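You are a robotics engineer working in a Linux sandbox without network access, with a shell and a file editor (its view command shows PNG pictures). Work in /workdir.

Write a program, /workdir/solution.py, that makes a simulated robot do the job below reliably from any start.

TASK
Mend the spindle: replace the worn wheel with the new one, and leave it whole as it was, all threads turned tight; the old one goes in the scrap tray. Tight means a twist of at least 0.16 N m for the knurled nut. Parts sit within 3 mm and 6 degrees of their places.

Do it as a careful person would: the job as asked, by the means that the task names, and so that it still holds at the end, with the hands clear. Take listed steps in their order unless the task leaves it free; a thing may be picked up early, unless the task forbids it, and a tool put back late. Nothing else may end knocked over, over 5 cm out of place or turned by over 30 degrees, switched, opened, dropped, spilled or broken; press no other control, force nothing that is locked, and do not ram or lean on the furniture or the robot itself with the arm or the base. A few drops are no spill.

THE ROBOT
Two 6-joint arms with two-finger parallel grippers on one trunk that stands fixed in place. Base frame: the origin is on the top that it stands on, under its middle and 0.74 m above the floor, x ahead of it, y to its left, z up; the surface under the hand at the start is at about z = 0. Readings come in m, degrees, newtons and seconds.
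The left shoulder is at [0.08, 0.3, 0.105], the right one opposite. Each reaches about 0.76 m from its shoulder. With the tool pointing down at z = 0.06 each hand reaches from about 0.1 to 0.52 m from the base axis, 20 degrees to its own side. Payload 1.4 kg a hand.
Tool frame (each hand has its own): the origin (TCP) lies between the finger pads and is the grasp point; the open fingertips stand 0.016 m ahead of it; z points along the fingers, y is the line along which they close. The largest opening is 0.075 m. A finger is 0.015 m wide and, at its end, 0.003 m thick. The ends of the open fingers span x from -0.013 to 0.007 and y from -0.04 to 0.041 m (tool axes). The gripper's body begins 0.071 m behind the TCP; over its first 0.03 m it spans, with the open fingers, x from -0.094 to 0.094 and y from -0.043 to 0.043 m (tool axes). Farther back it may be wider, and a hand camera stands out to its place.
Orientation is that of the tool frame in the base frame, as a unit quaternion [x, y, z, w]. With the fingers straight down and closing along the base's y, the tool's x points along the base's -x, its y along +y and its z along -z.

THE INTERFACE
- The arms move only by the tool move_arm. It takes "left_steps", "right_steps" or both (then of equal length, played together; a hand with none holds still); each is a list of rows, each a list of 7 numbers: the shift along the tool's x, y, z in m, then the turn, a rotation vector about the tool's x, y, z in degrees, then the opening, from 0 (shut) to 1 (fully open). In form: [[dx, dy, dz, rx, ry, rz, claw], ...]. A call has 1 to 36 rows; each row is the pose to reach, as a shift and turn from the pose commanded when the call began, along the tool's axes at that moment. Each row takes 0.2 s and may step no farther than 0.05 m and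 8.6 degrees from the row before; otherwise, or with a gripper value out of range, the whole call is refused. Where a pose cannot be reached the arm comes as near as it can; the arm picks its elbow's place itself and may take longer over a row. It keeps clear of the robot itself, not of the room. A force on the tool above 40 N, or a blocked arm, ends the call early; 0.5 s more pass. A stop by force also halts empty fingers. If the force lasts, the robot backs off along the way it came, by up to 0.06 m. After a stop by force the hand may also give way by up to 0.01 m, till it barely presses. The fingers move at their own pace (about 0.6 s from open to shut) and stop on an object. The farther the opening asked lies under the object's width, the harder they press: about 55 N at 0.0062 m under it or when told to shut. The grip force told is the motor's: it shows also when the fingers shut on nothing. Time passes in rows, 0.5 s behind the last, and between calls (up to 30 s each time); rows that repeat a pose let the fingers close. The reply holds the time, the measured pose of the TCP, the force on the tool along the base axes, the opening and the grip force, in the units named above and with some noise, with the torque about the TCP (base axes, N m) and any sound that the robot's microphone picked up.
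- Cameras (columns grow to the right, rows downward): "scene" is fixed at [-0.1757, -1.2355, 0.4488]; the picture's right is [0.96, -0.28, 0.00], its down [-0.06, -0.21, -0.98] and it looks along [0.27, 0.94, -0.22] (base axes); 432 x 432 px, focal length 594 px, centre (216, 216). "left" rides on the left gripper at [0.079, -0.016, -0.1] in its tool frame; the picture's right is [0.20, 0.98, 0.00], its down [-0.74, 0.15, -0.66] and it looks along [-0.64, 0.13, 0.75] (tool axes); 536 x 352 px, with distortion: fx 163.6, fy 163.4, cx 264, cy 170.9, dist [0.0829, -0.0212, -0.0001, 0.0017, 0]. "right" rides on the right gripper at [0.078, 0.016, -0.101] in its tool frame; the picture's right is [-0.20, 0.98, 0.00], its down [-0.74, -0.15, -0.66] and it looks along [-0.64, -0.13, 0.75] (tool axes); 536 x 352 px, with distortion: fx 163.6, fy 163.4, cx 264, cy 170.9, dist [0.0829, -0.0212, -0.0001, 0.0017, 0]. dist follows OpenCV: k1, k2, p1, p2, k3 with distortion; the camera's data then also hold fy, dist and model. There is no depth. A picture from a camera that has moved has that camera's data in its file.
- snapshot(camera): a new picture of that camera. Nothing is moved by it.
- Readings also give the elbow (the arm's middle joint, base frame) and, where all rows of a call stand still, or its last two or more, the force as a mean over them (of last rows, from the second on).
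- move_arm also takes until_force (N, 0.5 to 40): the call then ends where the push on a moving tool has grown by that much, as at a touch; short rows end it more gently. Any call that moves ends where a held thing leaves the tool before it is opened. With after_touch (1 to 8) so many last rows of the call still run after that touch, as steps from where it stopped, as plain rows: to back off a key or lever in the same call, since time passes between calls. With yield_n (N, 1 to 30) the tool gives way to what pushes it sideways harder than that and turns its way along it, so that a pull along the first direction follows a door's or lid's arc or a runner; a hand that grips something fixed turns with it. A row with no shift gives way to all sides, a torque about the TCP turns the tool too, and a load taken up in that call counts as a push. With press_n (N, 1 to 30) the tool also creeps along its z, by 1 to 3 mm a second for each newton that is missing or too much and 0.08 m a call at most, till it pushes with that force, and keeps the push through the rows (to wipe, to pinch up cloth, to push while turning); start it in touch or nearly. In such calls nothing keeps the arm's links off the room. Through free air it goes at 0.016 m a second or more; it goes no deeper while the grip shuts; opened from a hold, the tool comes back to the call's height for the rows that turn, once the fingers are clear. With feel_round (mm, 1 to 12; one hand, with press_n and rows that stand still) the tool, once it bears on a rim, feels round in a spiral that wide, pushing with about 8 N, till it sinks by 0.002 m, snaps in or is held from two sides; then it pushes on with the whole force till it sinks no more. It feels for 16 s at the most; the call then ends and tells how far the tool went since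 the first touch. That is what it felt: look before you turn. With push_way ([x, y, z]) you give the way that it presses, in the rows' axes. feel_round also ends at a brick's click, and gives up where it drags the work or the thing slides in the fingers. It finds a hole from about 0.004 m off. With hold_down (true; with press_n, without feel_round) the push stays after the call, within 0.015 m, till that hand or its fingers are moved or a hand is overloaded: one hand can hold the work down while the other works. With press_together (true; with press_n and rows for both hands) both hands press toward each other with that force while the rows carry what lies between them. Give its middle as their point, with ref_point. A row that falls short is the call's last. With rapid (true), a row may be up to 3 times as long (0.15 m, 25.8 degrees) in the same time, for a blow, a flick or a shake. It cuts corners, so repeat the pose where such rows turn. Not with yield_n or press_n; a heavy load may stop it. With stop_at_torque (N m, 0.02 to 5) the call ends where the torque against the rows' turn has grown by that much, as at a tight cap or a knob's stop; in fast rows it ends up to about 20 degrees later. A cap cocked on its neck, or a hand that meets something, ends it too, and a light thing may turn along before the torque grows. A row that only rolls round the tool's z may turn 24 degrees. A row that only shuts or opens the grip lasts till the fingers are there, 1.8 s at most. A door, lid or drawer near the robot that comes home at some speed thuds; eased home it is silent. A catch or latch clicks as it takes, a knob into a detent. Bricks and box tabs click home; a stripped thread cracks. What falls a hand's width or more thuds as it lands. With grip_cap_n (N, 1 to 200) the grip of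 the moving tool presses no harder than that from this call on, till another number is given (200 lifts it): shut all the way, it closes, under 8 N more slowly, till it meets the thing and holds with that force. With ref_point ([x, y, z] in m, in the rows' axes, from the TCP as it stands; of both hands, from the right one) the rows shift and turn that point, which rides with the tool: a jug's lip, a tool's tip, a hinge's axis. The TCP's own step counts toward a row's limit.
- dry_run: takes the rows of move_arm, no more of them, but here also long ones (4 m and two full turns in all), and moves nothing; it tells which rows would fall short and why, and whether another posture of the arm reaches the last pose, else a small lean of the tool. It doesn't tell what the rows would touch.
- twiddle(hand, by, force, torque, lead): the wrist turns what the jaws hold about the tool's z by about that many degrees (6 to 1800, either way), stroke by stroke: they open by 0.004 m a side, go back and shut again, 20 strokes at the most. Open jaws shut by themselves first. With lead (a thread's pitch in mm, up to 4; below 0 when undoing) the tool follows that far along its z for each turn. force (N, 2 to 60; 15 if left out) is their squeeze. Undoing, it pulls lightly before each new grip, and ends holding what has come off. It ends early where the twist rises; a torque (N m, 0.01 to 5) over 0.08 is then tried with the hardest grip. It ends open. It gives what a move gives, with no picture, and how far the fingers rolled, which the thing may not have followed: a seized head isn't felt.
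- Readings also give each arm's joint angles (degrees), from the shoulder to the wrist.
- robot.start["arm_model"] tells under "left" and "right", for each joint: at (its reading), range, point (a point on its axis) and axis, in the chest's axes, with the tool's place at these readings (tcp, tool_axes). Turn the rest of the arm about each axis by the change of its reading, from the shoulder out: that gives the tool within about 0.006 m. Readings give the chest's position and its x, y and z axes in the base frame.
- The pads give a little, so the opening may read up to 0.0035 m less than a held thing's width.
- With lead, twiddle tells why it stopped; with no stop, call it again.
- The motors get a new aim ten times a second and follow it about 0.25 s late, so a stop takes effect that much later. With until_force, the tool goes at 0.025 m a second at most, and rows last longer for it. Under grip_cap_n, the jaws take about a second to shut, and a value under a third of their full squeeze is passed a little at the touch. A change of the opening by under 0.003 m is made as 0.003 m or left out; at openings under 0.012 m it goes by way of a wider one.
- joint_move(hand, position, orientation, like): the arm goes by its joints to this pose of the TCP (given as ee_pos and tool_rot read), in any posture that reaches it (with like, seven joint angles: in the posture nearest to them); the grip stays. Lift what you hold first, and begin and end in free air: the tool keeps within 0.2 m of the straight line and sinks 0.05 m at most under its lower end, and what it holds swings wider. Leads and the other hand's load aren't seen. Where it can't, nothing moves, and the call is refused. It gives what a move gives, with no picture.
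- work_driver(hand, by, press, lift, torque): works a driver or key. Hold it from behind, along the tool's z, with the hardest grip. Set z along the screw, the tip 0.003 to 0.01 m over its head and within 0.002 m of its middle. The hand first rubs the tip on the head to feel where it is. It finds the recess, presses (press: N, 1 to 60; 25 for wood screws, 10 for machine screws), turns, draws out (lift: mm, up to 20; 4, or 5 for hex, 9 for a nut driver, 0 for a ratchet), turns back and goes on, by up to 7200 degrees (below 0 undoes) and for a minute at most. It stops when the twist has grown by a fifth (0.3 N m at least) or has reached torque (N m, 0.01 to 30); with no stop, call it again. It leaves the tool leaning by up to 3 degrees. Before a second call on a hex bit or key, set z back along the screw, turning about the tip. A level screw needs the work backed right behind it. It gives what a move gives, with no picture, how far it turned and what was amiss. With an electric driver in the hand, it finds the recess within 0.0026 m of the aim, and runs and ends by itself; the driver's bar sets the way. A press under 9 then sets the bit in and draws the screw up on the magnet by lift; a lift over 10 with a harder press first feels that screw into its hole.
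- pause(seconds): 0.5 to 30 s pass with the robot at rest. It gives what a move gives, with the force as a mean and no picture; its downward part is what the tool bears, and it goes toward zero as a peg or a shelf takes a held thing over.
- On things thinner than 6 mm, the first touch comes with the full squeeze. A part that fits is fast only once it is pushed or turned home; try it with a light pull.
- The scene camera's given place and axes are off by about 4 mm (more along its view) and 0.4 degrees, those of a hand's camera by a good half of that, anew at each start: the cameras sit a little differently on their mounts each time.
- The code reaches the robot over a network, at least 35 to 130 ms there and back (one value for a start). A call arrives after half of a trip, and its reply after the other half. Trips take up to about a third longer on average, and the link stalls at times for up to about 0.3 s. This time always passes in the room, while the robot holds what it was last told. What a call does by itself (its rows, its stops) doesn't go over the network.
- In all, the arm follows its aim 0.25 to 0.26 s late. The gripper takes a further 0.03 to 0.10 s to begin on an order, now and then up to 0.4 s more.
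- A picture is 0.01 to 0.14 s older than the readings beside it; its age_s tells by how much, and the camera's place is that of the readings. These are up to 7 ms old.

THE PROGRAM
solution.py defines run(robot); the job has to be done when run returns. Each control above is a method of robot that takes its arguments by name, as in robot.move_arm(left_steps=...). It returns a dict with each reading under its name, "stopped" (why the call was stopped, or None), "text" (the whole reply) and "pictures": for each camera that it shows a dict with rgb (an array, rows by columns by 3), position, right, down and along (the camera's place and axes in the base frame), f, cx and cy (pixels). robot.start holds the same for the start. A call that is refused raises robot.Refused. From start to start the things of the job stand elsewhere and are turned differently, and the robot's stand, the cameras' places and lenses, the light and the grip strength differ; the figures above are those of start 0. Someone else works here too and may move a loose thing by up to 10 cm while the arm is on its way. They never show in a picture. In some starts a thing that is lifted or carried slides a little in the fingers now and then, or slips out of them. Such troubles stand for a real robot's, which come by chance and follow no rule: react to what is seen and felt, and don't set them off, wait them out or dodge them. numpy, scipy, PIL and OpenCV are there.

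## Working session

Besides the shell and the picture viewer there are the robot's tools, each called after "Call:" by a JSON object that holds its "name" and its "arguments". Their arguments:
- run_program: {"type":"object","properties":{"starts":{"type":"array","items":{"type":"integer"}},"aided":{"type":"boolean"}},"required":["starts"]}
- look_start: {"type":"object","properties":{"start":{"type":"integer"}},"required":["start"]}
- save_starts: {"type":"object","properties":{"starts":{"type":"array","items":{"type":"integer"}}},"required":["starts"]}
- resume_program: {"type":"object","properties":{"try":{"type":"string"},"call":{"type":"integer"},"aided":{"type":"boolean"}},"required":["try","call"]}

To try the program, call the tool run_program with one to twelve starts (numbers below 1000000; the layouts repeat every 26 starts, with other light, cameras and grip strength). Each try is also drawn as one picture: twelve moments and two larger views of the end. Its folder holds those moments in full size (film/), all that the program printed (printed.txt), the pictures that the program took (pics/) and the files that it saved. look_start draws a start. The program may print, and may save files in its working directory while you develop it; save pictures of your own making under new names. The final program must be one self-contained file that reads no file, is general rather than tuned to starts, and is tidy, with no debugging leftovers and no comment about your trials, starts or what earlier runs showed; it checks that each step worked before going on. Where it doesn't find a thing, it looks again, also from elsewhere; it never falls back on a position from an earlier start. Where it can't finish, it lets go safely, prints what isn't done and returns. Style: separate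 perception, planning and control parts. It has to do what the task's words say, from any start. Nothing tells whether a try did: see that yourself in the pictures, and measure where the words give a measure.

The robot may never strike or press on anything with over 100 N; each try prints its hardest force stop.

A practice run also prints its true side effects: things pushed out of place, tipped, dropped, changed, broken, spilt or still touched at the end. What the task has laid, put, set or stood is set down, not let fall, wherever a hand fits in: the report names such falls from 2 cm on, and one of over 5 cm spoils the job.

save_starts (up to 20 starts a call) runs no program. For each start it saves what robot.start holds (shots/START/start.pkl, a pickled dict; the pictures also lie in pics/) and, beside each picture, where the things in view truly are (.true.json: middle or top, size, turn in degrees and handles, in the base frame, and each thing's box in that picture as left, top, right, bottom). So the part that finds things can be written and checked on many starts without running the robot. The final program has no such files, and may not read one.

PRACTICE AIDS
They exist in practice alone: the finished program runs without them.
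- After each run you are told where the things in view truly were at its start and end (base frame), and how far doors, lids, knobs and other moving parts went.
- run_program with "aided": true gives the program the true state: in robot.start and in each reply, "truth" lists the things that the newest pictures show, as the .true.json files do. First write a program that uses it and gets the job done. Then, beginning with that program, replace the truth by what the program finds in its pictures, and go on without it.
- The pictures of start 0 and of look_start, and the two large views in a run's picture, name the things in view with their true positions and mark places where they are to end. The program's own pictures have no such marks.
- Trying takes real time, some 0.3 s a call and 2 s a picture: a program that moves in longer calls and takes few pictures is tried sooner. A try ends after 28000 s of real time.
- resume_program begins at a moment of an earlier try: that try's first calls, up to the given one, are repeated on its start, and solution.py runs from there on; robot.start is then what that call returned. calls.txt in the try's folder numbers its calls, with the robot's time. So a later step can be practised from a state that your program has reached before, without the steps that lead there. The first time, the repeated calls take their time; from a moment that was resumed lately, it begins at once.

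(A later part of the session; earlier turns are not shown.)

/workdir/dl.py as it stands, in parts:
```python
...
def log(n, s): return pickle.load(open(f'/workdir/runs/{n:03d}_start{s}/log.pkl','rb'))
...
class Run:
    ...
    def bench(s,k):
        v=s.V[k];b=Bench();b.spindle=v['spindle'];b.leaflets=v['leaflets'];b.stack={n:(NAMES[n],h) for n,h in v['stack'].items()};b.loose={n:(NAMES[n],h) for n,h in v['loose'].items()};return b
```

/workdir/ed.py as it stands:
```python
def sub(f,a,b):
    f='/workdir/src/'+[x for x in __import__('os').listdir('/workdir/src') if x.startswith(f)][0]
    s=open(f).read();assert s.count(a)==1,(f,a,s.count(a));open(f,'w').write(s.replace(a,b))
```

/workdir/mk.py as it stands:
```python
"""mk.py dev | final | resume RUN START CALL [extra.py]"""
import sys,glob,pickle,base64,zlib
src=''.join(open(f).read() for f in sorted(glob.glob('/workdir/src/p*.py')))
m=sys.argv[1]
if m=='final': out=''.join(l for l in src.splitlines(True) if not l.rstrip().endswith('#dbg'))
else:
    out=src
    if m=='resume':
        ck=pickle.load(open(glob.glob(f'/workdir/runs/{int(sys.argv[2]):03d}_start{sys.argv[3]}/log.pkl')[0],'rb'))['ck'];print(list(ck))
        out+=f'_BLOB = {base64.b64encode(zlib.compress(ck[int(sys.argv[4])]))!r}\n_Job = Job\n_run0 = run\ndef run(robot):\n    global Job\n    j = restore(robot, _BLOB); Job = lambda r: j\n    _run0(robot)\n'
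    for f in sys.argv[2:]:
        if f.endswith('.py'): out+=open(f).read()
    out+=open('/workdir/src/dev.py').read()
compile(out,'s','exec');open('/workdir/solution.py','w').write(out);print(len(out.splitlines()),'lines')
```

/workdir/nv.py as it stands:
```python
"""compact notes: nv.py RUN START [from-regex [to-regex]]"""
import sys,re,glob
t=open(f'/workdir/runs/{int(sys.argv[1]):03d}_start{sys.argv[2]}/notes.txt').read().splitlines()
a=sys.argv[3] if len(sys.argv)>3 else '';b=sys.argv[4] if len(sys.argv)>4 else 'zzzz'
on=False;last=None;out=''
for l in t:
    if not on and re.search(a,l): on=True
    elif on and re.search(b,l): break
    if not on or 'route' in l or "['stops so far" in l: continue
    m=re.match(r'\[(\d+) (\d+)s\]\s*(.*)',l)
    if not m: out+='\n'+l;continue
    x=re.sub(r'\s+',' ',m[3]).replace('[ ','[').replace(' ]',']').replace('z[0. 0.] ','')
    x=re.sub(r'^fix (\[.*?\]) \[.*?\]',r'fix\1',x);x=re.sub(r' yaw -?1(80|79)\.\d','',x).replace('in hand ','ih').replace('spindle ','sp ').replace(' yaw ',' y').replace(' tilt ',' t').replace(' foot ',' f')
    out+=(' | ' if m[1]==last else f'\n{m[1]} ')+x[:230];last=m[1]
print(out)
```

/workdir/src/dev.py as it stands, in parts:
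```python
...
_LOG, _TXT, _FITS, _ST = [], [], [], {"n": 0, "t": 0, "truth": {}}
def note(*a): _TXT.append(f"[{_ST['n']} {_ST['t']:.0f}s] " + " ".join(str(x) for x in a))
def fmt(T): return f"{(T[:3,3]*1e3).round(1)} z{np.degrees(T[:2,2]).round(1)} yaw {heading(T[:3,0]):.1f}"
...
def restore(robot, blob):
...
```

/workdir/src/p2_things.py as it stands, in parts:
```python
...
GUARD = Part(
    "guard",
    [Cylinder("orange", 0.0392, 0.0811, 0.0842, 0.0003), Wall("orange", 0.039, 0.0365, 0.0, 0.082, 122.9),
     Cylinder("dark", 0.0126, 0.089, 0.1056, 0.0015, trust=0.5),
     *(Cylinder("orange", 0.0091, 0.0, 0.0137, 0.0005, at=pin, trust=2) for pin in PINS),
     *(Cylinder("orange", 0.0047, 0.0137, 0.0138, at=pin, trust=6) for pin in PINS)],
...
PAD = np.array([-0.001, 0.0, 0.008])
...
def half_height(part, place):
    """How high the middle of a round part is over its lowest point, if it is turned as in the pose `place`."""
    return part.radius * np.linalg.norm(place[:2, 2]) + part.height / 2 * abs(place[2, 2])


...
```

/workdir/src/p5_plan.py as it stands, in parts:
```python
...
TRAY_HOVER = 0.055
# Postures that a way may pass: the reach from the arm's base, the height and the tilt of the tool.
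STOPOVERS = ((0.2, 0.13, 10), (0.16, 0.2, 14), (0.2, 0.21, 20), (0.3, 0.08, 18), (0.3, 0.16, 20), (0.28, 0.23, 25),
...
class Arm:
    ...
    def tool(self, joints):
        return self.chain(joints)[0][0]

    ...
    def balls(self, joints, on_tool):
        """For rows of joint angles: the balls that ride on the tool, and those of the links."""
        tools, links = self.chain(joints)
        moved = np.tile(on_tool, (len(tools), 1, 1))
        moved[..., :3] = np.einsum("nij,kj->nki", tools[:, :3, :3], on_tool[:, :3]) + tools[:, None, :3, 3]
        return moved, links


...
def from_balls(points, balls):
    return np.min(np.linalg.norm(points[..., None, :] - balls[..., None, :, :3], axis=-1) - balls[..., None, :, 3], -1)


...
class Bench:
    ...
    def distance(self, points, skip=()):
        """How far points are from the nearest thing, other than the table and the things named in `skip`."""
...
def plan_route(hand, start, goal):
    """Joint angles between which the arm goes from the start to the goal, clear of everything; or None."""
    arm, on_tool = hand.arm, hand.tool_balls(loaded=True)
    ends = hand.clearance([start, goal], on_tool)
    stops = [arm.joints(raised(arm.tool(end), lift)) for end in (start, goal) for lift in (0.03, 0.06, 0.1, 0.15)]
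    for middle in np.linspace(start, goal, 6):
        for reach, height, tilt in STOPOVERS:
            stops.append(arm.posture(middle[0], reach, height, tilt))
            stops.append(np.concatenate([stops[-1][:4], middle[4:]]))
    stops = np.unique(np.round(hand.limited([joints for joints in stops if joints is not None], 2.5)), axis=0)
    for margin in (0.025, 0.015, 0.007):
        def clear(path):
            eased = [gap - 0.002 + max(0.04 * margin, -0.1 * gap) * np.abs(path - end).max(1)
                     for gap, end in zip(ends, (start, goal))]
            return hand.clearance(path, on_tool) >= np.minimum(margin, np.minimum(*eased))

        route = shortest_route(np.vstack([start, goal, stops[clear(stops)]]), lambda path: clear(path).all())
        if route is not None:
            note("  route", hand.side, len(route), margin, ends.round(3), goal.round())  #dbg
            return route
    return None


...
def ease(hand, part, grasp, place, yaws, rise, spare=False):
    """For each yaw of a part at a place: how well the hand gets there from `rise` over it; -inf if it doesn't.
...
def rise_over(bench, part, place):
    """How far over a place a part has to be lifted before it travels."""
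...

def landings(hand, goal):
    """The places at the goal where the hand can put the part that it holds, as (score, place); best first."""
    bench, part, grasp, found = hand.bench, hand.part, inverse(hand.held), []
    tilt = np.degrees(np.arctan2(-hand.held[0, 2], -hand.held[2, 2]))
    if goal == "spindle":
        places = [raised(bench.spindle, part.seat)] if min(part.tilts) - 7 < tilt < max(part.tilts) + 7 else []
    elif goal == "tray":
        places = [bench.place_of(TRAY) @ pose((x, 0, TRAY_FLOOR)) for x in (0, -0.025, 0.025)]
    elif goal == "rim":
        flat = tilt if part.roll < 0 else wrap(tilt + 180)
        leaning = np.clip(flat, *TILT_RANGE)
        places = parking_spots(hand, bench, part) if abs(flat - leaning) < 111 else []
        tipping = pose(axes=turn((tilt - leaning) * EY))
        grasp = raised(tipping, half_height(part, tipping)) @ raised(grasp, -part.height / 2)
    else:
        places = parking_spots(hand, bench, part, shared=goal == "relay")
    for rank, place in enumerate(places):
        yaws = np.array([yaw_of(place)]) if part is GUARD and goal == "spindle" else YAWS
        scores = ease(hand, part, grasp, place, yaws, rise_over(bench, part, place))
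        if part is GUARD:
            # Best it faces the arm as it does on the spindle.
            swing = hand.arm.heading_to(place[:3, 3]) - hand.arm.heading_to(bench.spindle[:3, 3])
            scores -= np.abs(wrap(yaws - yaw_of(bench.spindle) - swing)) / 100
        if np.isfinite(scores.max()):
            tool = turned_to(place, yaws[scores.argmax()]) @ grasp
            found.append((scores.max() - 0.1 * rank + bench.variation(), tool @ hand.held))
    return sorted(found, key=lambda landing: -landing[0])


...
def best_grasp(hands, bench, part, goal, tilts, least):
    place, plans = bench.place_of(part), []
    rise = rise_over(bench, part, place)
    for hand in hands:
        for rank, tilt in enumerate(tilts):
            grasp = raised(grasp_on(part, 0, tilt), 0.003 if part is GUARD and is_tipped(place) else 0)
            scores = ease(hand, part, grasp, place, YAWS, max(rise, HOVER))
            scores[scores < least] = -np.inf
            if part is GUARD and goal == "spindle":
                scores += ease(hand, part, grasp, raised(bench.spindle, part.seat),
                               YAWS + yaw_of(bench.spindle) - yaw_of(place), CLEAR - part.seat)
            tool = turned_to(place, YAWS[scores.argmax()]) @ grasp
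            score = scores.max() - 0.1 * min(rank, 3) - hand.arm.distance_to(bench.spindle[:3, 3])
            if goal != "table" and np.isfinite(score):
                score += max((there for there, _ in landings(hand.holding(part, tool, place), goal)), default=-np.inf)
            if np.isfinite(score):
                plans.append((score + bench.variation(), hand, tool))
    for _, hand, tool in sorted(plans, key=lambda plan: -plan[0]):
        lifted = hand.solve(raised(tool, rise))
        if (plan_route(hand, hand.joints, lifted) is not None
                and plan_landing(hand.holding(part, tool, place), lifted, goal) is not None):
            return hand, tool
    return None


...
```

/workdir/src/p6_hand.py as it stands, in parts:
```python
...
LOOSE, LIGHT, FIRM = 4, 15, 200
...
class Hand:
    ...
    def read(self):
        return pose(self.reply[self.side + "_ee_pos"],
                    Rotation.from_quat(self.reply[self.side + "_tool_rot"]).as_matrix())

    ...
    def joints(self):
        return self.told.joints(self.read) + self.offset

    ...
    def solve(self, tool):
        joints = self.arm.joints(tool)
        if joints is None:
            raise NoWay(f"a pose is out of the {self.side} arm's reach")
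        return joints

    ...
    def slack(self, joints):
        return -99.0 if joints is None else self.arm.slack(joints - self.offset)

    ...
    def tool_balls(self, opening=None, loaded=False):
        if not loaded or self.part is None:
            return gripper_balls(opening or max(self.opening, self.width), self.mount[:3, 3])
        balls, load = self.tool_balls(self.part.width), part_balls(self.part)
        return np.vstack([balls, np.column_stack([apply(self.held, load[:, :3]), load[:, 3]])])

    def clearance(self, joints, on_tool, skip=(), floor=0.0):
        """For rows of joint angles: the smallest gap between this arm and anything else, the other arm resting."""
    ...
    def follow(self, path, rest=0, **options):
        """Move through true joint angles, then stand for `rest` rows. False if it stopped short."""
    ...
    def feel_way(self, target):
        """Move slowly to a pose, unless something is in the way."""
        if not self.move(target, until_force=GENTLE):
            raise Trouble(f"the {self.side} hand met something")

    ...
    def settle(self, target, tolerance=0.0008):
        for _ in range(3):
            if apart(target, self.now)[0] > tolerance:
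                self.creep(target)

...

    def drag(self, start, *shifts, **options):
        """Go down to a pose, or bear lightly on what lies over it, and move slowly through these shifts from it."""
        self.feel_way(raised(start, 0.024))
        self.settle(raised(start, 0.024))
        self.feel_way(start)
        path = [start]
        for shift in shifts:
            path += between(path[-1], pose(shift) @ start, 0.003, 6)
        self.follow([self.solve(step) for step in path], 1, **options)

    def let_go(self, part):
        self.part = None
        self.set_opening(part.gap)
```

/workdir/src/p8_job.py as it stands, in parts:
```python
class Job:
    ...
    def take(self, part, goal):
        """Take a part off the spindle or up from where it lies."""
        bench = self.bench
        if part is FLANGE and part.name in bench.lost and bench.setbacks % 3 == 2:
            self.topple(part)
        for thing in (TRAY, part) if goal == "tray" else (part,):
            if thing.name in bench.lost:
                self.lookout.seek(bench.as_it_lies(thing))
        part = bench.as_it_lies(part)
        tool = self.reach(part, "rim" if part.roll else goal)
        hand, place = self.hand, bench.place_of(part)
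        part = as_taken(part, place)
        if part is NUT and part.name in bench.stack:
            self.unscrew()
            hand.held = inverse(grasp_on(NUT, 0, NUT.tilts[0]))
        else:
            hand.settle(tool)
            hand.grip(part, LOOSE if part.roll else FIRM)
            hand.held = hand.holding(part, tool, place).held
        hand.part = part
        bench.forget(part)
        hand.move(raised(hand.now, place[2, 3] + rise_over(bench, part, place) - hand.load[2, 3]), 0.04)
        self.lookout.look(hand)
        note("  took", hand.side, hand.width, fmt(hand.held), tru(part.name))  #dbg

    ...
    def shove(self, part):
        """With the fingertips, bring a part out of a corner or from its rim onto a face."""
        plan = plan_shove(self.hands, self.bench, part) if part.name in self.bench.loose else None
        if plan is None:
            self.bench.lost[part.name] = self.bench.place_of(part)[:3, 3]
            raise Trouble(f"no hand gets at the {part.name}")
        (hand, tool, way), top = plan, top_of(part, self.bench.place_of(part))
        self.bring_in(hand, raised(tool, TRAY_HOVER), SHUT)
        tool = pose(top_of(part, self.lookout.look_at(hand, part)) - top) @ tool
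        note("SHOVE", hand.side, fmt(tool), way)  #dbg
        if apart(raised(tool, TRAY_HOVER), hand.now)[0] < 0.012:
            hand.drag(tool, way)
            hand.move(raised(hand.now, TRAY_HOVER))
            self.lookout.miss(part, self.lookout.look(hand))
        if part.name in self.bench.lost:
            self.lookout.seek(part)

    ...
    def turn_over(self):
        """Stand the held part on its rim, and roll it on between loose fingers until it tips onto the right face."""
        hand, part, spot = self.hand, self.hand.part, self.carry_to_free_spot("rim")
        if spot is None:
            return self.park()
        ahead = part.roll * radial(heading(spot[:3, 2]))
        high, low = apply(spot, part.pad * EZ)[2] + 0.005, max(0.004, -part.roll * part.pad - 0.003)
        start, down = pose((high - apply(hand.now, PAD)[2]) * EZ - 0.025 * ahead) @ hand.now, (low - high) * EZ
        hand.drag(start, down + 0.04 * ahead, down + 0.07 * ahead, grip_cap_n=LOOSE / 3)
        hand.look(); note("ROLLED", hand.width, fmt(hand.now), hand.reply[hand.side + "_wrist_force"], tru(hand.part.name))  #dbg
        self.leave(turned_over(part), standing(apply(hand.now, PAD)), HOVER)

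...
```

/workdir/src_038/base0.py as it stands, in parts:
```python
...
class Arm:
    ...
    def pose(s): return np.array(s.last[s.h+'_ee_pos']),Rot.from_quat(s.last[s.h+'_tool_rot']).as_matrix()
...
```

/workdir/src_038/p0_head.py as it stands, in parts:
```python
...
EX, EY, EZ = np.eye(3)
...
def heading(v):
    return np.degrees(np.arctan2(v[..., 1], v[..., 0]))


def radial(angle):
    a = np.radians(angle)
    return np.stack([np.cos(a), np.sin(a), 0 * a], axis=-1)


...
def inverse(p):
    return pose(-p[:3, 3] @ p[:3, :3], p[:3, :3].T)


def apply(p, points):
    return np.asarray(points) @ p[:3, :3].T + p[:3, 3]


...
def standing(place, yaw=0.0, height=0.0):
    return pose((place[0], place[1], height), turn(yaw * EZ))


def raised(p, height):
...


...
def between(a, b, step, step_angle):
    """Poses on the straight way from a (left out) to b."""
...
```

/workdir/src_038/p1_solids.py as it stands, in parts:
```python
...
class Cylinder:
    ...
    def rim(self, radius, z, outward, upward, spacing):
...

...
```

```bash
cd /workdir && python3 nv.py 51 178 | grep "TEST\|ROLLED\|TR\|EXTRA\|Error\|TOPP\|took\|SHOVE" | sed 's/look at [a-z ]* \[[^]]*\]//; s/find [a-z ]* \[.*\] T/find T/; s/ih\[[^]]*\] | //; s/resync ([^)]*)//' | cut -c1-200
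```

```text
0 TEST spoil flange 1
18 ROLLED 0.0252 [243.4 -428.4 16.9] z[0.3 -43.7] y87.8 [-1.0, -1.4, 3.0] T[0.252, -0.447] f-0.006 y72 t140
21  y0.0 [(0.15, 12), (0.97, 79)] T[0.252, -0.443] f0.0 y90 t180 | TR the flange does not lie as it did
22 TEST right it 38 T[0.252, -0.443] f0.0 y90 t180 | STEP flange table
32 took right 0.0371 [7.6 0. 19.] z[-35.3 0.] T[0.249, -0.442] f0.037 y90 t179
41 ROLLED 0.0367 [188.2 -487.1 20.6] z[36.1 -1.7] y0.2 [3.4, -2.5, 5.1] T[0.208, -0.485] f-0.001 y-148 t67
56 took right 0.0245 [5.2 -0.1 22.3] z[-21.5 0.] T[0.187, -0.486] f0.034 y-170 t2
68  y-50.1 [(0.84, 88), (0.51, 24)] T[0.249, -0.476] f0.0 y-160 t0 | TEST spoil nut 0
86  y0.0 [(0.36, 27)] T[0.359, -0.534] f-0.005 y-140 t90 | find T[0.359, -0.534] f-0.005 y-140 t90 | TEST right it 38 T[0.359, -0.534] f-0.005 y-140 t90 | STEP nut table
98 EXTRA ['stopped in row 7 (right hand): the held thing left the tool; the commanded pose is now the measured one'] | STOP right stopped in row 7 (right hand): the held thing left the tool; the comma
99  0.0109 | TROUBLE the nut slipped out of the fingers
113 took right 0.0325 [0.7 -0.1 18.4] z[-11.9 0.] T[0.342, -0.516] f0.034 y136 t179
125  y-40.0 [(0.92, 77)] T[0.369, -0.536] f0.0 y136 t180 | TEST spoil new wheel 0
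139  y0.0 [(0.27, 44)] T[0.264, -0.392] f-0.002 y50 t90 | find T[0.264, -0.392] f-0.002 y50 t90 | TEST right it 38 T[0.264, -0.392] f-0.002 y50 t90 | STEP new wheel table
151 took right 0.0532 [-15.2 0.1 15.4] z[50.8 -0.2] T[0.26, -0.391] f0.034 y43 t89
160 ROLLED 0.0528 [239.2 -414.6 23.5] z[-0.6 34.5] y89.9 [-0.1, 1.2, 0.5] T[0.251, -0.411] f0.0 y-78 t1
173 took right 0.0528 [4.6 -0.4 24.9] z[-19.4 0.6] T[0.247, -0.409] f0.036 y-78 t1
185  y-49.8 [(1.0, 159)] T[0.247, -0.366] f0.0 y-78 t0 | TEST spoil nut 2 | TEST right it 38 T[0.369, -0.536] f0.0 y136 t180 | STEP nut table
195 took right 0.0333 [8.9 -0. 20.6] z[-35.3 0.] T[0.363, -0.532] f0.032 y136 t179
204 ROLLED 0.0325 [322.7 -581.7 15.9] z[21.5 26.5] y50.2 [0.7, 1.2, -0.1] T[0.34, -0.572] f-0.001 y-114 t13
218 took right 0.0325 [1.5 -0. 18.8] z[-11.9 0.] T[0.337, -0.571] f0.032 y-114 t1
230  y-40.1 [(0.95, 80)] T[0.368, -0.537] f0.0 y-104 t0 | TEST spoil nut 2 | TEST right it -32 T[0.368, -0.537] f0.0 y-104 t0 | STEP nut table
242 took right 0.0325 [-9.5 0. 21.6] z[30.4 0.] T[0.367, -0.536] f0.034 y-104 t0
251 ROLLED 0.0325 [333.4 -490.2 15.8] z[20.6 -36.7] y119.4 [1.6, -0.3, 0.1] T[0.351, -0.502] f-0.003 y100 t134
267 took right 0.0329 [0.8 -0.1 18.3] z[-11.9 0.] T[0.342, -0.491] f0.035 y105 t179
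279  y-40.1 [(0.92, 77)] T[0.369, -0.536] f0.0 y105 t180 | TEST spoil flange 1
296 ROLLED 0.0248 [204.6 -449.5 17.4] z[27.8 -32.8] y129.7 [-0.6, -0.9, 1.0] T[0.225, -0.458] f-0.009 y103 t119
299 find T[0.225, -0.458] f-0.009 y102 t120 | TR the flange does not lie as it did
300 EXTRA ["right hand out of reach, approached as far as the arm can: row 1 (row 1: the arm would meet the robot's body; short by 0.004 m and 0.0 degrees)"] | STOP right None 0.0223 0.1
301  0.036 | TEST right it -32 T[0.225, -0.458] f-0.009 y102 t120 | STEP flange table | TROUBLE the right arm finds no free way
302 EXTRA ["right hand out of reach, approached as far as the arm can: row 1 (row 1: the arm would meet the robot's body; short by 0.006 m and 0.0 degrees)"] | STOP right None 0.0229 0.2
303  0.0749 | STEP flange table | TROUBLE the right arm finds no free way
304 EXTRA ["right hand out of reach, approached as far as the arm can: row 1 (row 1: the arm would meet the robot's body; short by 0.007 m and 0.0 degrees)"] | STOP right None 0.0231 0.0
305  0.0749 | STEP flange table | TOPPLE None False T[0.225, -0.458] f-0.009 y102 t120 | TROUBLE the right arm finds no free way
306 EXTRA ["right hand out of reach, approached as far as the arm can: row 1 (row 1: the arm would meet the robot's body; short by 0.007 m and 0.0 degrees)"] | STOP right None 0.0232 0.0
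307  0.0749 | STEP flange table | TROUBLE the right arm finds no free way
308 EXTRA ["right hand out of reach, approached as far as the arm can: row 1 (row 1: the arm would meet the robot's body; short by 0.006 m and 0.0 degrees)"] | STOP right None 0.0234 0.1
309  0.0749 | STEP flange table | TROUBLE the right arm finds no free way
310 EXTRA ["right hand out of reach, approached as far as the arm can: row 1 (row 1: the arm would meet the robot's body; short by 0.007 m and 0.0 degrees)"] | STOP right None 0.0232 0.0
311  0.0749 | STEP flange table | TOPPLE None False T[0.225, -0.458] f-0.009 y102 t120 | TROUBLE the right arm finds no free way
312 EXTRA ["right hand out of reach, approached as far as the arm can: row 1 (row 1: the arm would meet the robot's body; short by 0.006 m and 0.0 degrees)"] | STOP right None 0.0233 0.0
313  0.0749 | STEP flange table | TROUBLE the right arm finds no free way
314 EXTRA ["right hand out of reach, approached as far as the arm can: row 1 (row 1: the arm would meet the robot's body; short by 0.007 m and 0.0 degrees)"] | STOP right None 0.0235 0.1
315  0.0749 | STEP flange table | TROUBLE the right arm finds no free way
316 EXTRA ["right hand out of reach, approached as far as the arm can: row 1 (row 1: the arm would meet the robot's body; short by 0.005 m and 0.0 degrees)"] | STOP right None 0.0238 0.2
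317  0.0749 | STEP flange table | TOPPLE None False T[0.225, -0.458] f-0.009 y102 t120 | TROUBLE the right arm finds no free way
318 EXTRA ["right hand out of reach, approached as far as the arm can: row 1 (row 1: the arm would meet the robot's body; short by 0.007 m and 0.0 degrees)"] | STOP right None 0.0239 0.0
319  0.0749 | STEP flange table | TROUBLE the right arm finds no free way
320 EXTRA ["right hand out of reach, approached as far as the arm can: row 1 (row 1: the arm would meet the robot's body; short by 0.005 m and 0.0 degrees)"] | STOP right None 0.0239 0.1
321  0.0749 | STEP flange table | TROUBLE the right arm finds no free way
322 EXTRA ["right hand out of reach, approached as far as the arm can: row 1 (row 1: the arm would meet the robot's body; short by 0.006 m and 0.0 degrees)"] | STOP right None 0.024 0.0
323  0.0749 | STEP flange table | TOPPLE None False T[0.225, -0.458] f-0.009 y102 t120 | TROUBLE the right arm finds no free way
324 EXTRA ["right hand out of reach, approached as far as the arm can: row 1 (row 1: the arm would meet the robot's body; short by 0.005 m and 0.0 degrees)"] | STOP right None 0.0241 0.0
326 EXTRA ["right hand out of reach, approached as far as the arm can: row 1 (row 1: the arm would meet the robot's body; short by 0.005 m and 0.0 degrees)"] | STOP right None 0.0242 0.0
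```

```bash
cd /workdir && export OMP_NUM_THREADS=1 && cat > b9.py <<'E'
from dl import *
import base64,zlib,types
exec(open('/workdir/src/dev.py').read().split('_STD =')[0].replace('def note(*a): _TXT.append(','def note(*a): print('))
L=log(51,178)
r=types.SimpleNamespace();j=restore(r,base64.b64encode(zlib.compress(L['ck'][301])));h=j.hand
print(h.side,h.joints.round(1),fmt(h.now),h.slack(h.joints))
on=h.tool_balls();tool,links=h.arm.balls([h.joints],on)
own=from_balls(tool[...,:3],links[:,5:])-tool[...,3];print('own',own.min(),own.argmin(),len(on))
print('bench',(h.bench.distance(tool[...,:3])-tool[...,3]).min(),'clear',h.clearance([h.joints],on))
for lift in (-.04,-.02,0,.02,.04,.06): print(lift,h.clearance([h.solve(raised(h.now,lift))],on))
print(plan_route(h,h.joints,h.at_rest))
E
python3 b9.py; python3 nv.py 51 178 | grep "^2[89][0-9] " | cut -c1-240
```

```text
right [-46.3 -56.8 161.   27.7  -2.7   2.8] [ 202.3 -448.    52.4] z[ 27.4 -32.6] yaw 129.5 14.615241845260584
own -0.0004578460272206819 23 26
bench 0.005717993688751949 clear [-0.0498]
-0.04 [-0.0035]
-0.02 [-0.0011]
0 [-0.0498]
0.02 [-0.0882]
0.04 [-0.1016]
0.06 [-0.0857]
None
282 look at flange [239.9 -477.4 -0.4] y-50.1 [(0.88, 130), (1.0, 86)] T[0.249, -0.476] f0.0 y-160 t0
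289 park [244.4 -495.3 18.7] z[-36.2 43.1] y-50.0 0 0.7823073989814907
296 ROLLED 0.0248 [204.6 -449.5 17.4] z[27.8 -32.8] y129.7 [-0.6, -0.9, 1.0] T[0.225, -0.458] f-0.009 y103 t119
299 find flange [] T[0.225, -0.458] f-0.009 y102 t120 | look at flange [213.5 -466. 13.2] y0.0 [(0.14, 15), (0.38, 26)] T[0.225, -0.458] f-0.009 y102 t120 | find flange [] T[0.225, -0.458] f-0.009 y102 t120 | TR the flange does not lie as i
```

View /workdir/runs/051_start178/film.png

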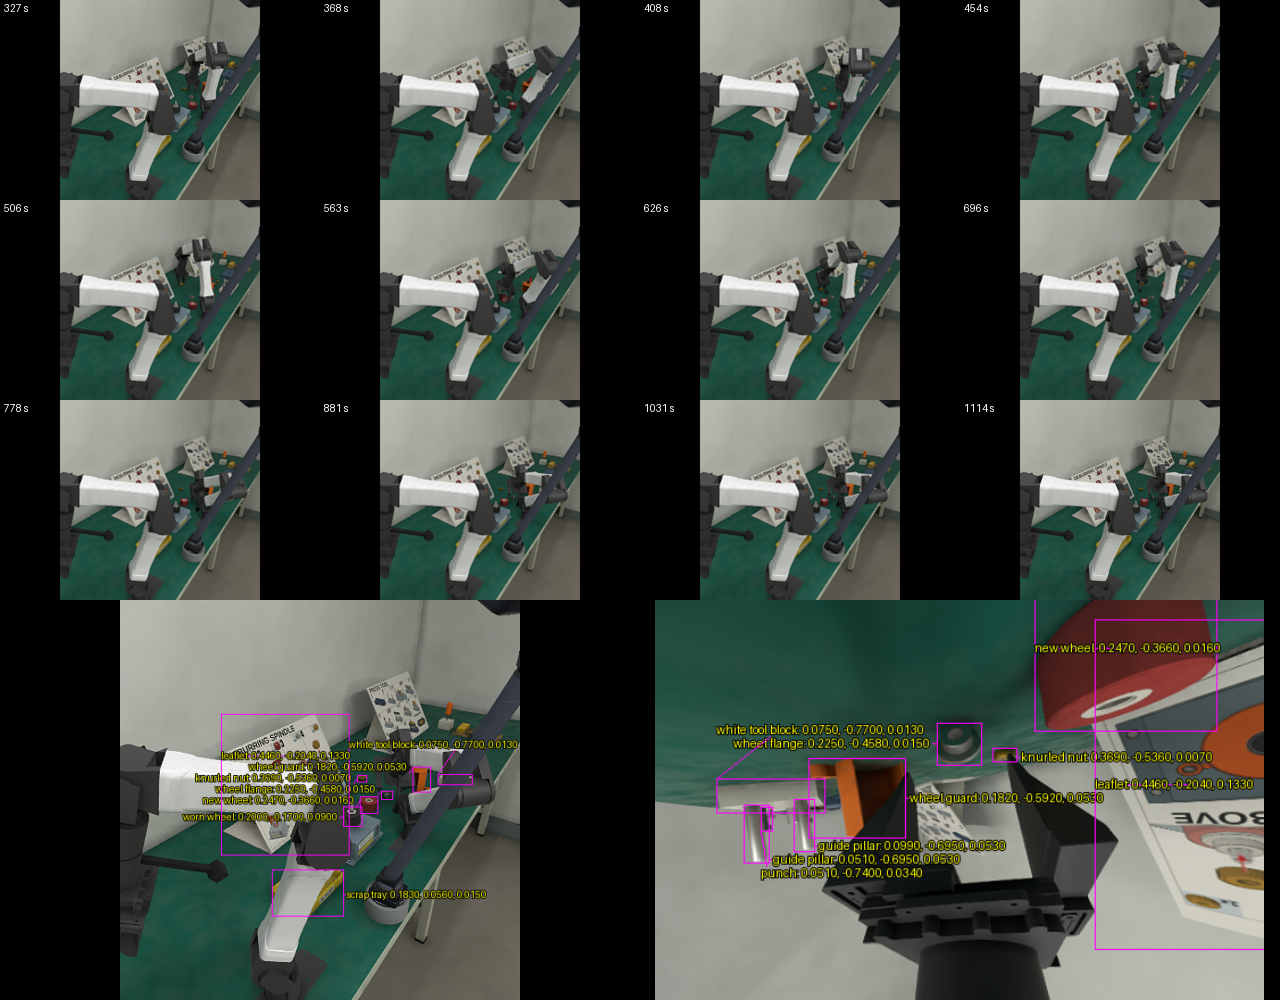

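```bash
cd /workdir && export OMP_NUM_THREADS=1 && cat > /tmp/e.py <<'E'
import sys; sys.path.insert(0,'/workdir')
from ed import sub
sub('p5','''# Postures that a way may pass''','''# Where a stroke that rolls a part over begins, gets down and ends, from the spot where the part stands on its rim.
ROLLING_STROKE = np.array([-0.025, 0.015, 0.045])
# Postures that a way may pass''')
sub('p5','''    for middle in np.linspace(start, goal, 6):
''','''    if ends[0] < 0:
        stops += [arm.joints(pose(way * radial(start[0])) @ arm.tool(start)) for way in (-0.05, 0.05)]
    for middle in np.linspace(start, goal, 6):
''')
sub('p5','''    bench, part, grasp, found = hand.bench, hand.part, inverse(hand.held), []
''','''    bench, part, grasp, onward, found = hand.bench, hand.part, inverse(hand.held), [], []
''')
sub('p5','''        grasp = raised(tipping, half_height(part, tipping)) @ raised(grasp, -part.height / 2)
''','''        grasp = raised(tipping, half_height(part, tipping)) @ raised(grasp, -part.height / 2)
        onward = [standing(shift) @ grasp for shift in rolling_shifts(part, tipping)[::2]]
''')
sub('p5','''        scores = ease(hand, part, grasp, place, yaws, rise_over(bench, part, place))
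        if part is GUARD:
''','''        rise = rise_over(bench, part, place)
        scores = np.min([ease(hand, part, tool, place, yaws, rise) for tool in [grasp, *onward]], axis=0)
        if part is GUARD:
''')
sub('p5','''def landings(hand, goal):
''','''def rolling_shifts(part, spot):
    """The shifts of the hand that roll a part on from where it stands on its rim, in the pose `spot`.

    The hand comes down on a slant, for a push from straight above might tip the part back.
    """
    down = max(0.004, -part.roll * part.pad - 0.003) - apply(spot, part.pad * EZ)[2]
    return np.outer(part.roll * ROLLING_STROKE, radial(heading(spot[:3, 2]))) + np.outer((0.005, down, down), EZ)


def landings(hand, goal):
''')
sub('p8','''        ahead = part.roll * radial(heading(spot[:3, 2]))
        high, low = apply(spot, part.pad * EZ)[2] + 0.005, max(0.004, -part.roll * part.pad - 0.003)
        start, down = pose((high - apply(hand.now, PAD)[2]) * EZ - 0.025 * ahead) @ hand.now, (low - high) * EZ
        hand.drag(start, down + 0.04 * ahead, down + 0.07 * ahead, grip_cap_n=LOOSE / 3)
''','''        hand.drag([pose(shift) @ spot @ inverse(hand.held) for shift in rolling_shifts(part, spot)],
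                  grip_cap_n=LOOSE / 3)
''')
sub('p8','hand.drag(tool, way)','hand.drag([tool, pose(way) @ tool])')
sub('p8','LOOSE if part.roll else FIRM','LOOSE if part.roll > 0 else FIRM')
s=open('/workdir/src/p6_hand.py').read()
a=s.index('    def drag(self');b=s.index('    def let_go(self')
s=s[:a]+'''    def drag(self, poses, **options):
        """Go down to the first pose, or bear lightly on what lies over it, and move slowly through the others."""
        self.feel_way(raised(poses[0], 0.024))
        self.settle(raised(poses[0], 0.024))
        self.feel_way(poses[0])
        path = [step for a, b in zip(poses, poses[1:]) for step in between(a, b, 0.003, 6)]
        self.follow([self.solve(step) for step in path], 1, **options)

'''+s[b:]
open('/workdir/src/p6_hand.py','w').write(s)
E
python3 /tmp/e.py; python3 b9.py | tail -8; cat sim.py | head -90; cat simall.sh
```

```text
-0.02 [-0.0011]
0 [-0.0498]
0.02 [-0.0882]
0.04 [-0.1016]
0.06 [-0.0857]
[[-46.3326 -56.7986 161.0435  27.7236  -2.691    2.8062]
 [-46.     -38.     157.      13.      -3.       3.    ]
 [-45.     -18.5729  94.6419  83.931    0.       0.    ]]
"""planner-only rehearsal of the whole Job: sim.py SEED STARTS..."""
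from t9 import *
import traceback
def checkpoint(j): pass
class R2(FR):
    class Refused(Exception): pass
    def move_arm(s,**k):
        r=FR.move_arm(s,**k)
        for h in s.job.hands:
            if h.side+'_steps' in k:
                if h.opening==0: r[h.side+'_width']=s.w
                if h.part: s.top=max(s.top,h.load[2,3]);s.carry+=len(k[h.side+'_steps'])
        return r
class L2(Lookout):
    def survey(s):
        b=s.bench;T=s.T;g=s.g;sh=pose([*(g.normal(size=2)*[.008,.004]+[.004,0]),0])
        tp=lambda n,d=90:sh@standing(T[n]['centre'],T[n]['yaw']+d)
        b.spindle=tp('wheel guard');b.leaflets=[tp('leaflet')@pose([-.0965+g.normal()*.005,0,0])];b.loose={'tray':(TRAY,tp('scrap tray',0)),'new wheel':(NEW_WHEEL,tp('new wheel'))}
        b.bare=(b.distance(TABLE+.002*EZ)>.012)&(TABLE[...,0]>.1)&(TABLE[...,0]<.56)&(abs(TABLE[...,1]-b.spindle[1,3])<.48)
        loc=apply(inverse(b.leaflets[0]),TABLE);b.bare&=~((loc[...,0]>0)&(abs(loc[...,1])<.24))
        for h in s.hands:
            h.arm.base=h.arm.base+sh[:3,3]+g.normal(size=3)*[.007,.007,.002];h.offset=h.usual_offset=g.normal(size=6)*[.7,.7,1,1.7,1.5,1.5]
            h.move(pose(h.now[:3,3]*[1,1,0]+[-.02,0,.22],tool_axes(h.joints[0],25)))
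        for h in s.hands: h.rest()
        s.true={}
        for t in (TRAY,NEW_WHEEL): b.bare|=around(b.place_of(t)[:3,3],1.6*t.mark.radius)
    def look(s,h): pass
    def seek(s,t): s.bench.lost.pop(t.name,None)
    def miss(s,t,v): s.bench.enter(t,pose(.05*unit(s.way))@s.bench.place_of(t));s.o.append('<shove>')
    def look_at_spindle(s,h,without=None): pass
    def height_on_spindle(s,h,p): return p.seat
    def look_at(s,h,t):
        b=s.bench;p=b.place_of(t)
        if h.now[2,3]>p[2,3]+getattr(t,'pad',0)+.03 and s.g.random()<s.pm and t.name not in s.true and t is not WORN_WHEEL:
            for _ in range(30):
                q=standing(p[:3,3]+radial(s.g.uniform(0,360))*s.g.uniform(.04,.1),yaw_of(p)+s.g.uniform(-20,20))
                if b.distance(q[:3,3]+.01*EZ,[t.name])>getattr(t,'radius',.08)+.015:
                    b.enter(t,q);s.true[t.name]=1;s.o.append(f'mv({t.name[:2]} {q[0,3]:.2f},{q[1,3]:.2f})');break
        return b.place_of(t)
def one(s,seed,pm):
    r=R2(start(s));r.top=r.carry=0;j=r.job=Job(r);l=j.lookout=L2(r,j.hands,j.bench);l.T=truth(s);l.g=np.random.default_rng([s,seed]);l.pm=pm;o=l.o=[];t0=time.time()
    def grip(h,part,force=200): r.w=part.width;h.set_opening(0.);o.append(part.name[:2]+h.side[0].upper()+f"{h.clearance([h.joints],h.tool_balls(part.gap),[part.name],-.03)[0]*1e3:.0f}")
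    Hand.drag=lambda h,t,w:setattr(l,'way',w)
    Hand.grip=grip;Hand.touch_down=lambda h,t:h.move(t)
    def uns(): lo,hi,_=j.stroke_ends();o.append(f'n{hi-lo:.0f}');j.swing(hi,.13);grip(j.hand,NUT)
    def scr(): lo,hi,_=j.stroke_ends();o.append(f'n{hi-lo:.0f}');j.hand.let_go(NUT);j.swing(hi,.12)
    j.unscrew,j.screw_down=uns,scr
    j.line_up=lambda f:None;j.slide_down=lambda f:j.hand.move(f(j.hand.part.seat))
    globals_=Job.mend.__globals__;globals_['print']=lambda x:o.append('<'+x[14:]+'>');globals_['checkpoint']=lambda j:None;globals_['covered_table']=lambda v,r:r&False
    try: j.mend();j.withdraw();res='ok'
    except Trouble as e: res='FAIL '+str(e)
    except Exception: res=' '.join(traceback.format_exc().split())[-200:]
    o=[x for i,x in enumerate(o) if not i or x!=o[i-1]]
    builtins.print(s,res,' '.join(o),f'top{r.top:.2f} c{r.carry} {time.time()-t0:.0f}s',flush=True);return j
if __name__=='__main__':
    for s in sys.argv[3:]: one(int(s),int(sys.argv[1]),float(sys.argv[2]))
export OMP_NUM_THREADS=1; timeout 560 python3 sim.py $1 $2 $(seq 0 14) > o1 2>&1 & timeout 560 python3 sim.py $1 $2 $(seq 15 25) > o2 2>&1; wait; cat o1 o2 | cut -c1-330
```

```bash
cd /workdir && sed -i "s/Hand.drag=lambda h,t,w:setattr(l,'way',w)/Hand.drag=lambda h,p:setattr(l,'way',(p[1]-p[0])[:3,3])/" sim.py && bash simall.sh 7 0.5 | cut -c1-150; python3 mk.py resume 43 178 178 x_flip.py
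```

```text
0 ok guR20 mv(gu 0.28,-0.55) n120 nuR17 mv(nu 0.31,0.15) flR6 mv(fl 0.36,0.04) woR18 mv(tr 0.15,0.03) neR17 flR22 nuR32 n120 guR64 top0.15 c255 24s
1 ok guR20 n120 nuR17 mv(nu 0.20,-0.52) flR6 woR18 mv(tr 0.21,0.24) mv(ne 0.22,-0.25) neR24 flR36 nuR32 n120 mv(gu 0.39,-0.52) guR116 top0.15 c275 22s
2 ok guR20 n120 nuR17 mv(nu 0.48,-0.38) flR6 mv(fl 0.25,-0.30) woR18 mv(tr 0.30,0.13) mv(ne 0.18,-0.31) neR-2 <ew wheel does not go on the spindle in 
3 ok guR20 mv(gu 0.31,-0.51) n120 nuR17 flR6 mv(fl 0.25,-0.58) woR18 mv(tr 0.18,0.10) mv(ne 0.16,-0.38) neR22 flR12 mv(nu 0.24,-0.05) nuR13 n120 guR80
4 ok guR20 n120 nuR17 mv(nu 0.42,-0.29) flR6 woR18 neR25 mv(fl 0.36,-0.39) flR9 nuR16 <ut does not go on the spindle in this grip.> nuR32 n120 guR97 t
5 ok guR20 n120 nuR17 mv(nu 0.48,-0.42) flR6 mv(fl 0.21,-0.41) woR18 neR25 flR20 nuR22 n120 mv(gu 0.34,-0.48) guR113 top0.15 c275 20s
6 ok guL20 n120 nuL17 mv(nu 0.39,0.30) flL6 woL18 neR23 mv(fl 0.30,0.47) flL36 nuL16 n120 mv(gu 0.37,0.42) guL106 top0.15 c254 17s
7 ok guR20 n120 nuR17 mv(nu 0.29,-0.31) flR6 woR18 mv(tr 0.22,0.13) mv(ne 0.21,-0.41) neR39 mv(fl 0.27,-0.58) flR36 nuR26 n120 mv(gu 0.29,-0.49) guR10
8 ok guR20 mv(gu 0.27,-0.44) n120 nuR17 mv(nu 0.41,-0.34) flR6 woR18 mv(tr 0.27,0.25) neR19 mv(fl 0.41,-0.53) flR34 nuR7 n120 guR92 top0.15 c276 28s
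9 ok guR20 n120 nuR17 flR6 mv(fl 0.23,-0.35) woR17 neR23 flR19 nuR26 n120 guR101 top0.15 c237 12s
10 ok guL20 n120 nuL17 flL6 woL18 neL19 mv(fl 0.18,0.43) flL30 nuL30 n120 mv(gu 0.41,0.45) guL42 top0.15 c248 18s
11 ok guR20 n120 nuR17 mv(nu 0.28,-0.31) flR6 mv(fl 0.22,-0.22) woR18 mv(tr 0.30,0.19) <hand does not get to the tray.> woL27 mv(ne 0.31,-0.07) neR5 f
12 ok guR20 n120 nuR17 mv(nu 0.37,-0.41) flR6 woR17 mv(ne 0.25,-0.52) neR20 flR36 nuR7 n120 guR106 top0.15 c245 17s
13 ok guR20 mv(gu 0.28,-0.57) n120 nuR17 flR6 mv(fl 0.30,-0.37) woR18 mv(tr 0.22,0.12) neR18 flR36 nuR32 n120 guR119 top0.15 c252 13s
14 ok guR20 n120 nuR17 flR6 mv(fl 0.19,-0.47) woR17 neR22 flR29 nuR32 n120 guR94 top0.15 c261 15s
15 ok guR20 n120 nuR17 flR6 mv(fl 0.26,-0.46) woR17 mv(ne 0.14,-0.32) neR3 <ew wheel does not go on the spindle in this grip.> neR39 flR21 mv(nu 0.23,
16 ok guR20 mv(gu 0.34,-0.42) n120 nuR17 mv(nu 0.23,0.13) flR6 mv(fl 0.15,-0.38) woL18 mv(ne 0.18,-0.19) neR23 flR17 nuL22 n120 guR41 top0.15 c263 30s
17 ok guR20 mv(gu 0.39,-0.44) n120 nuR17 mv(nu 0.23,-0.41) flR6 woL18 mv(tr 0.30,0.26) mv(ne 0.24,-0.25) neR31 mv(fl 0.39,-0.33) flR22 nuR23 n120 guR1
18 ok guL20 n120 nuL17 mv(nu 0.46,0.18) flL6 mv(fl 0.30,0.50) woL18 neR23 flL36 nuL8 n120 mv(gu 0.42,0.45) guL116 top0.15 c256 27s
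19 ok guR20 n120 nuR17 flR6 mv(fl 0.26,-0.24) woR18 mv(tr 0.25,0.28) <hand does not get to the tray.> woL25 mv(ne 0.05,-0.11) neR25 flR36 mv(nu 0.51,-
20 ok guR20 n120 nuR17 flR6 mv(fl 0.46,-0.36) woR18 mv(ne 0.17,-0.18) neR22 flR22 nuR32 n120 mv(gu 0.40,-0.43) guR116 top0.15 c243 15s
21 ok guR20 n120 nuR17 mv(nu 0.27,-0.34) flR6 mv(fl 0.34,-0.19) woR18 mv(tr 0.22,0.23) neR20 flR21 nuR19 n120 guR75 top0.15 c240 16s
22 ok guR20 n105 nuR17 mv(nu 0.41,-0.48) flR6 mv(fl 0.31,-0.39) woR18 mv(tr 0.19,0.15) neR24 flR22 nuR11 n105 mv(gu 0.18,-0.62) guR115 top0.15 c262 21
23 ok guR20 mv(gu 0.44,-0.38) n120 nuR17 flR6 mv(fl 0.42,-0.57) woR17 mv(tr 0.14,0.08) neR37 flR36 mv(nu 0.22,-0.54) nuR32 n120 guR26 top0.15 c270 20s
24 ok guR20 mv(gu 0.15,0.02) n120 nuR17 flR6 mv(fl 0.41,-0.55) woR17 mv(tr 0.39,0.06) mv(ne 0.17,-0.52) neR34 flR32 mv(nu 0.24,-0.50) nuR32 n120 guR69
25 ok guL20 mv(gu 0.26,-0.12) n120 nuL17 flL6 woL18 neR15 mv(fl 0.32,0.49) flL36 mv(nu 0.23,0.58) nuL32 n120 guL45 top0.15 c260 17s
[24, 46, 156, 178, 200, 237, 265, 389]
2296 lines
```

Call:
{"name": "resume_program", "arguments": {"try": "043_start178", "call": 178, "aided": true}}

```text
start 178: the program ran to its end; ended at 1492 s after 542 calls; force stops 0; side effects: none; picture: runs/052_start178/film.png
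truly, at the start (base frame, m): new wheel middle [0.183, -0.359, 0.016], turned -45.0 degrees; wheel flange middle [0.2, -0.17, 0.113], turned -90.0 degrees; wheel guard middle [0.2, -0.17, 0.117], turned -90.0 degrees; worn wheel middle [0.2, -0.17, 0.09], turned -90.0 degrees; scrap top [0.183, 0.056, 0.004], turned -91.0 degrees; leaflet middle [0.446, -0.204, 0.133], turned -90.0 degrees; scrap tray middle [0.183, 0.056, 0.015], turned -91.0 degrees; tumbler lid middle [0.22, 0.565, 0.011], turned -90.0 degrees
truly, at the end (base frame, m): new wheel middle [0.249, -0.357, 0.016], turned -20.0 degrees; wheel flange middle [0.249, -0.477, 0.007], turned -163.0 degrees; wheel guard middle [0.182, -0.592, 0.053], turned 160.0 degrees; knurled nut middle [0.369, -0.538, 0.007], turned -164.0 degrees; worn wheel middle [0.2, -0.17, 0.09], turned -90.0 degrees; scrap top [0.183, 0.056, 0.004], turned -91.0 degrees; guide pillar middle [0.099, -0.695, 0.053], turned -90.0 degrees; guide pillar middle [0.051, -0.695, 0.053], turned -90.0 degrees; leaflet middle [0.446, -0.204, 0.133], turned -90.0 degrees; die bush middle [0.18, -0.75, 0.011], turned -90.0 degrees; die spring middle [0.245, -0.765, 0.015], turned -90.0 degrees; punch middle [0.051, -0.74, 0.034], turned -90.0 degrees; white tool block middle [0.075, -0.77, 0.013], turned -90.0 degrees; scrap tray middle [0.183, 0.056, 0.015], turned -91.0 degrees
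Trouble: the flange does not lie as it did.
Trouble: the flange does not lie as it did.
Trouble: the flange does not lie as it did.
Trouble: the flange does not lie as it did.
Trouble: the flange does not lie as it did.
Trouble: the flange was not found.
Trouble: the flange does not lie as it did.
Trouble: the flange does not lie as it did.
The new wheel is on, the nut is tight, the guard is back and the worn wheel lies in the scrap tray.
```

```bash
cd /workdir && python3 nv.py 52 178 | grep "TEST\|ROLLED\|TR\|EXTRA\|Error\|TOPP\|SHOVE" | sed 's/look at [a-z ]* \[[^]]*\]//; s/find [a-z ]* \[.*\] T/find T/; s/ih\[[^]]*\] | //; s/resync ([^)]*)//' | cut -c1-170 | head -40
```

```text
0 TEST spoil flange 1
20 ROLLED 0.0252 [190.6 -486.5 21.8] z[36.7 -1.4] y0.5 [4.6, -0.6, 7.0] T[0.215, -0.484] f-0.006 y97 t117
23  y-0.0 [(0.07, 10), (0.24, 19)] T[0.215, -0.485] f-0.009 y98 t119 | find T[0.215, -0.485] f-0.009 y98 t119 | TR the flange does not lie as it did
24 TEST right it 38 T[0.215, -0.485] f-0.009 y98 t119 | STEP flange table
39  y-142.4 [(0.23, 25), (0.18, 20)] T[0.215, -0.485] f-0.009 y98 t119 | find T[0.215, -0.485] f-0.009 y98 t119 | TROUBLE the flange does not lie as it did
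55  [(0.2, 22), (0.15, 16)] T[0.215, -0.485] f-0.009 y98 t119 | find T[0.215, -0.485] f-0.009 y98 t119 | TROUBLE the flange does not lie as it did | STEP flange table
57 TOPPLE [0.2 -0.485 0.0171] True T[0.215, -0.485] f-0.009 y98 t119
85 ROLLED 0.0364 [191. -486.3 22.1] z[36.9 -1.5] y0.2 [3.6, -0.1, 5.2] T[0.211, -0.484] f-0.008 y-97 t84
91  y-0.0 [(0.53, 55), (1.0, 84)] T[0.235, -0.485] f0.0 y-48 t180 | TROUBLE the flange does not lie as it did
98  y-0.0 [(0.37, 28), (0.44, 52)] T[0.235, -0.485] f0.0 y-48 t180 | find T[0.235, -0.485] f0.0 y-48 t180 | TROUBLE the flange does not lie as it did
101 TOPPLE [0.225 -0.49 0.0171] True T[0.235, -0.485] f0.0 y-48 t180
129 ROLLED 0.0367 [190.7 -486.7 22.1] z[37. -1.] y0.0 [4.9, -0.3, 6.0] T[0.209, -0.484] f-0.003 y65 t66
156  y-29.9 [(0.84, 91), (0.55, 28)] T[0.248, -0.475] f0.0 y42 t0 | TEST spoil nut 0
174  y0.0 [(0.35, 26)] T[0.326, -0.564] f-0.007 y-150 t90 | find T[0.326, -0.564] f-0.007 y-150 t90 | TEST right it 38 T[0.326, -0.564] f-0.007 y-150 t90 | STEP nut table
195 ROLLED 0.0325 [333.7 -506.7 15.9] z[27. -33.9] y123.8 [0.4, -0.6, 1.3] T[0.348, -0.51] f-0.002 y174 t163
224  y-40.2 [(0.95, 80)] T[0.369, -0.535] f0.0 y-175 t180 | TEST spoil new wheel 0
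237 EXTRA ['stopped in row 4 (right hand): the held thing left the tool; the commanded pose is now the measured one'] | STOP right stopped in row 4 (right hand): the held
238  0.0133 | TR the new wheel slipped out of the fingers
239 TEST right it 38 T[0.191, -0.364] f0.0 y-50 t0 | STEP new wheel table
263  y-40.0 [(1.0, 162)] T[0.249, -0.357] f0.0 y-20 t0 | TEST spoil nut 2 | TEST right it 38 T[0.369, -0.535] f0.0 y-175 t180 | STEP nut table
282 ROLLED 0.0325 [355.9 -551.9 16.1] z[22.4 26.9] y50.1 [-0.7, 1.3, 0.9] T[0.375, -0.54] f-0.005 y179 t36
309  y-39.9 [(0.95, 80)] T[0.368, -0.538] f0.0 y-173 t0 | TEST spoil nut 2 | TEST right it -32 T[0.368, -0.538] f0.0 y-173 t0 | STEP nut table
331 ROLLED 0.0325 [283.1 -484.9 14.9] z[37.1 -21.9] y150.8 [1.1, 0.0, 0.5] T[0.305, -0.487] f-0.004 y-158 t145
358  y-39.8 [(0.93, 76)] T[0.369, -0.538] f0.0 y-164 t180 | TEST spoil flange 1
378 ROLLED 0.0252 [225.6 -481.1 15.9] z[27.7 -33.] y130.5 [1.0, -0.4, 0.4] T[0.246, -0.49] f-0.009 y34 t118
381 find T[0.246, -0.49] f-0.009 y34 t119 | TR the flange does not lie as it did
382 TEST right it -32 T[0.246, -0.49] f-0.009 y34 t119 | STEP flange table
385 find T[0.246, -0.49] f-0.009 y34 t119 | TROUBLE the flange does not lie as it did
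430 find T[0.246, -0.49] f-0.009 y34 t119 | TROUBLE the flange was not found | STEP flange table
435 find True T[0.246, -0.49] f-0.009 y34 t119
466 ROLLED 0.0367 [230.5 -486.3 21.6] z[28.2 -34.] y130.3 [0.7, -1.3, 1.5] T[0.249, -0.493] f-0.008 y47 t84
469  y0.0 [(0.23, 20), (1.0, 58)] T[0.265, -0.511] f0.0 y-4 t180 | TROUBLE the flange does not lie as it did
489 ROLLED 0.0367 [229.7 -485.8 20.2] z[28.2 -33.7] y130.1 [0.1, -1.4, 2.2] T[0.248, -0.493] f-0.005 y-168 t81
492  y0.0 [(0.31, 26), (0.82, 52)] T[0.265, -0.511] f0.0 y-62 t180 | TROUBLE the flange does not lie as it did
512 ROLLED 0.0378 [226.6 -481.6 15.8] z[27.9 -33.2] y130.8 [0.0, -1.0, 1.7] T[0.243, -0.487] f-0.004 y-161 t37
```

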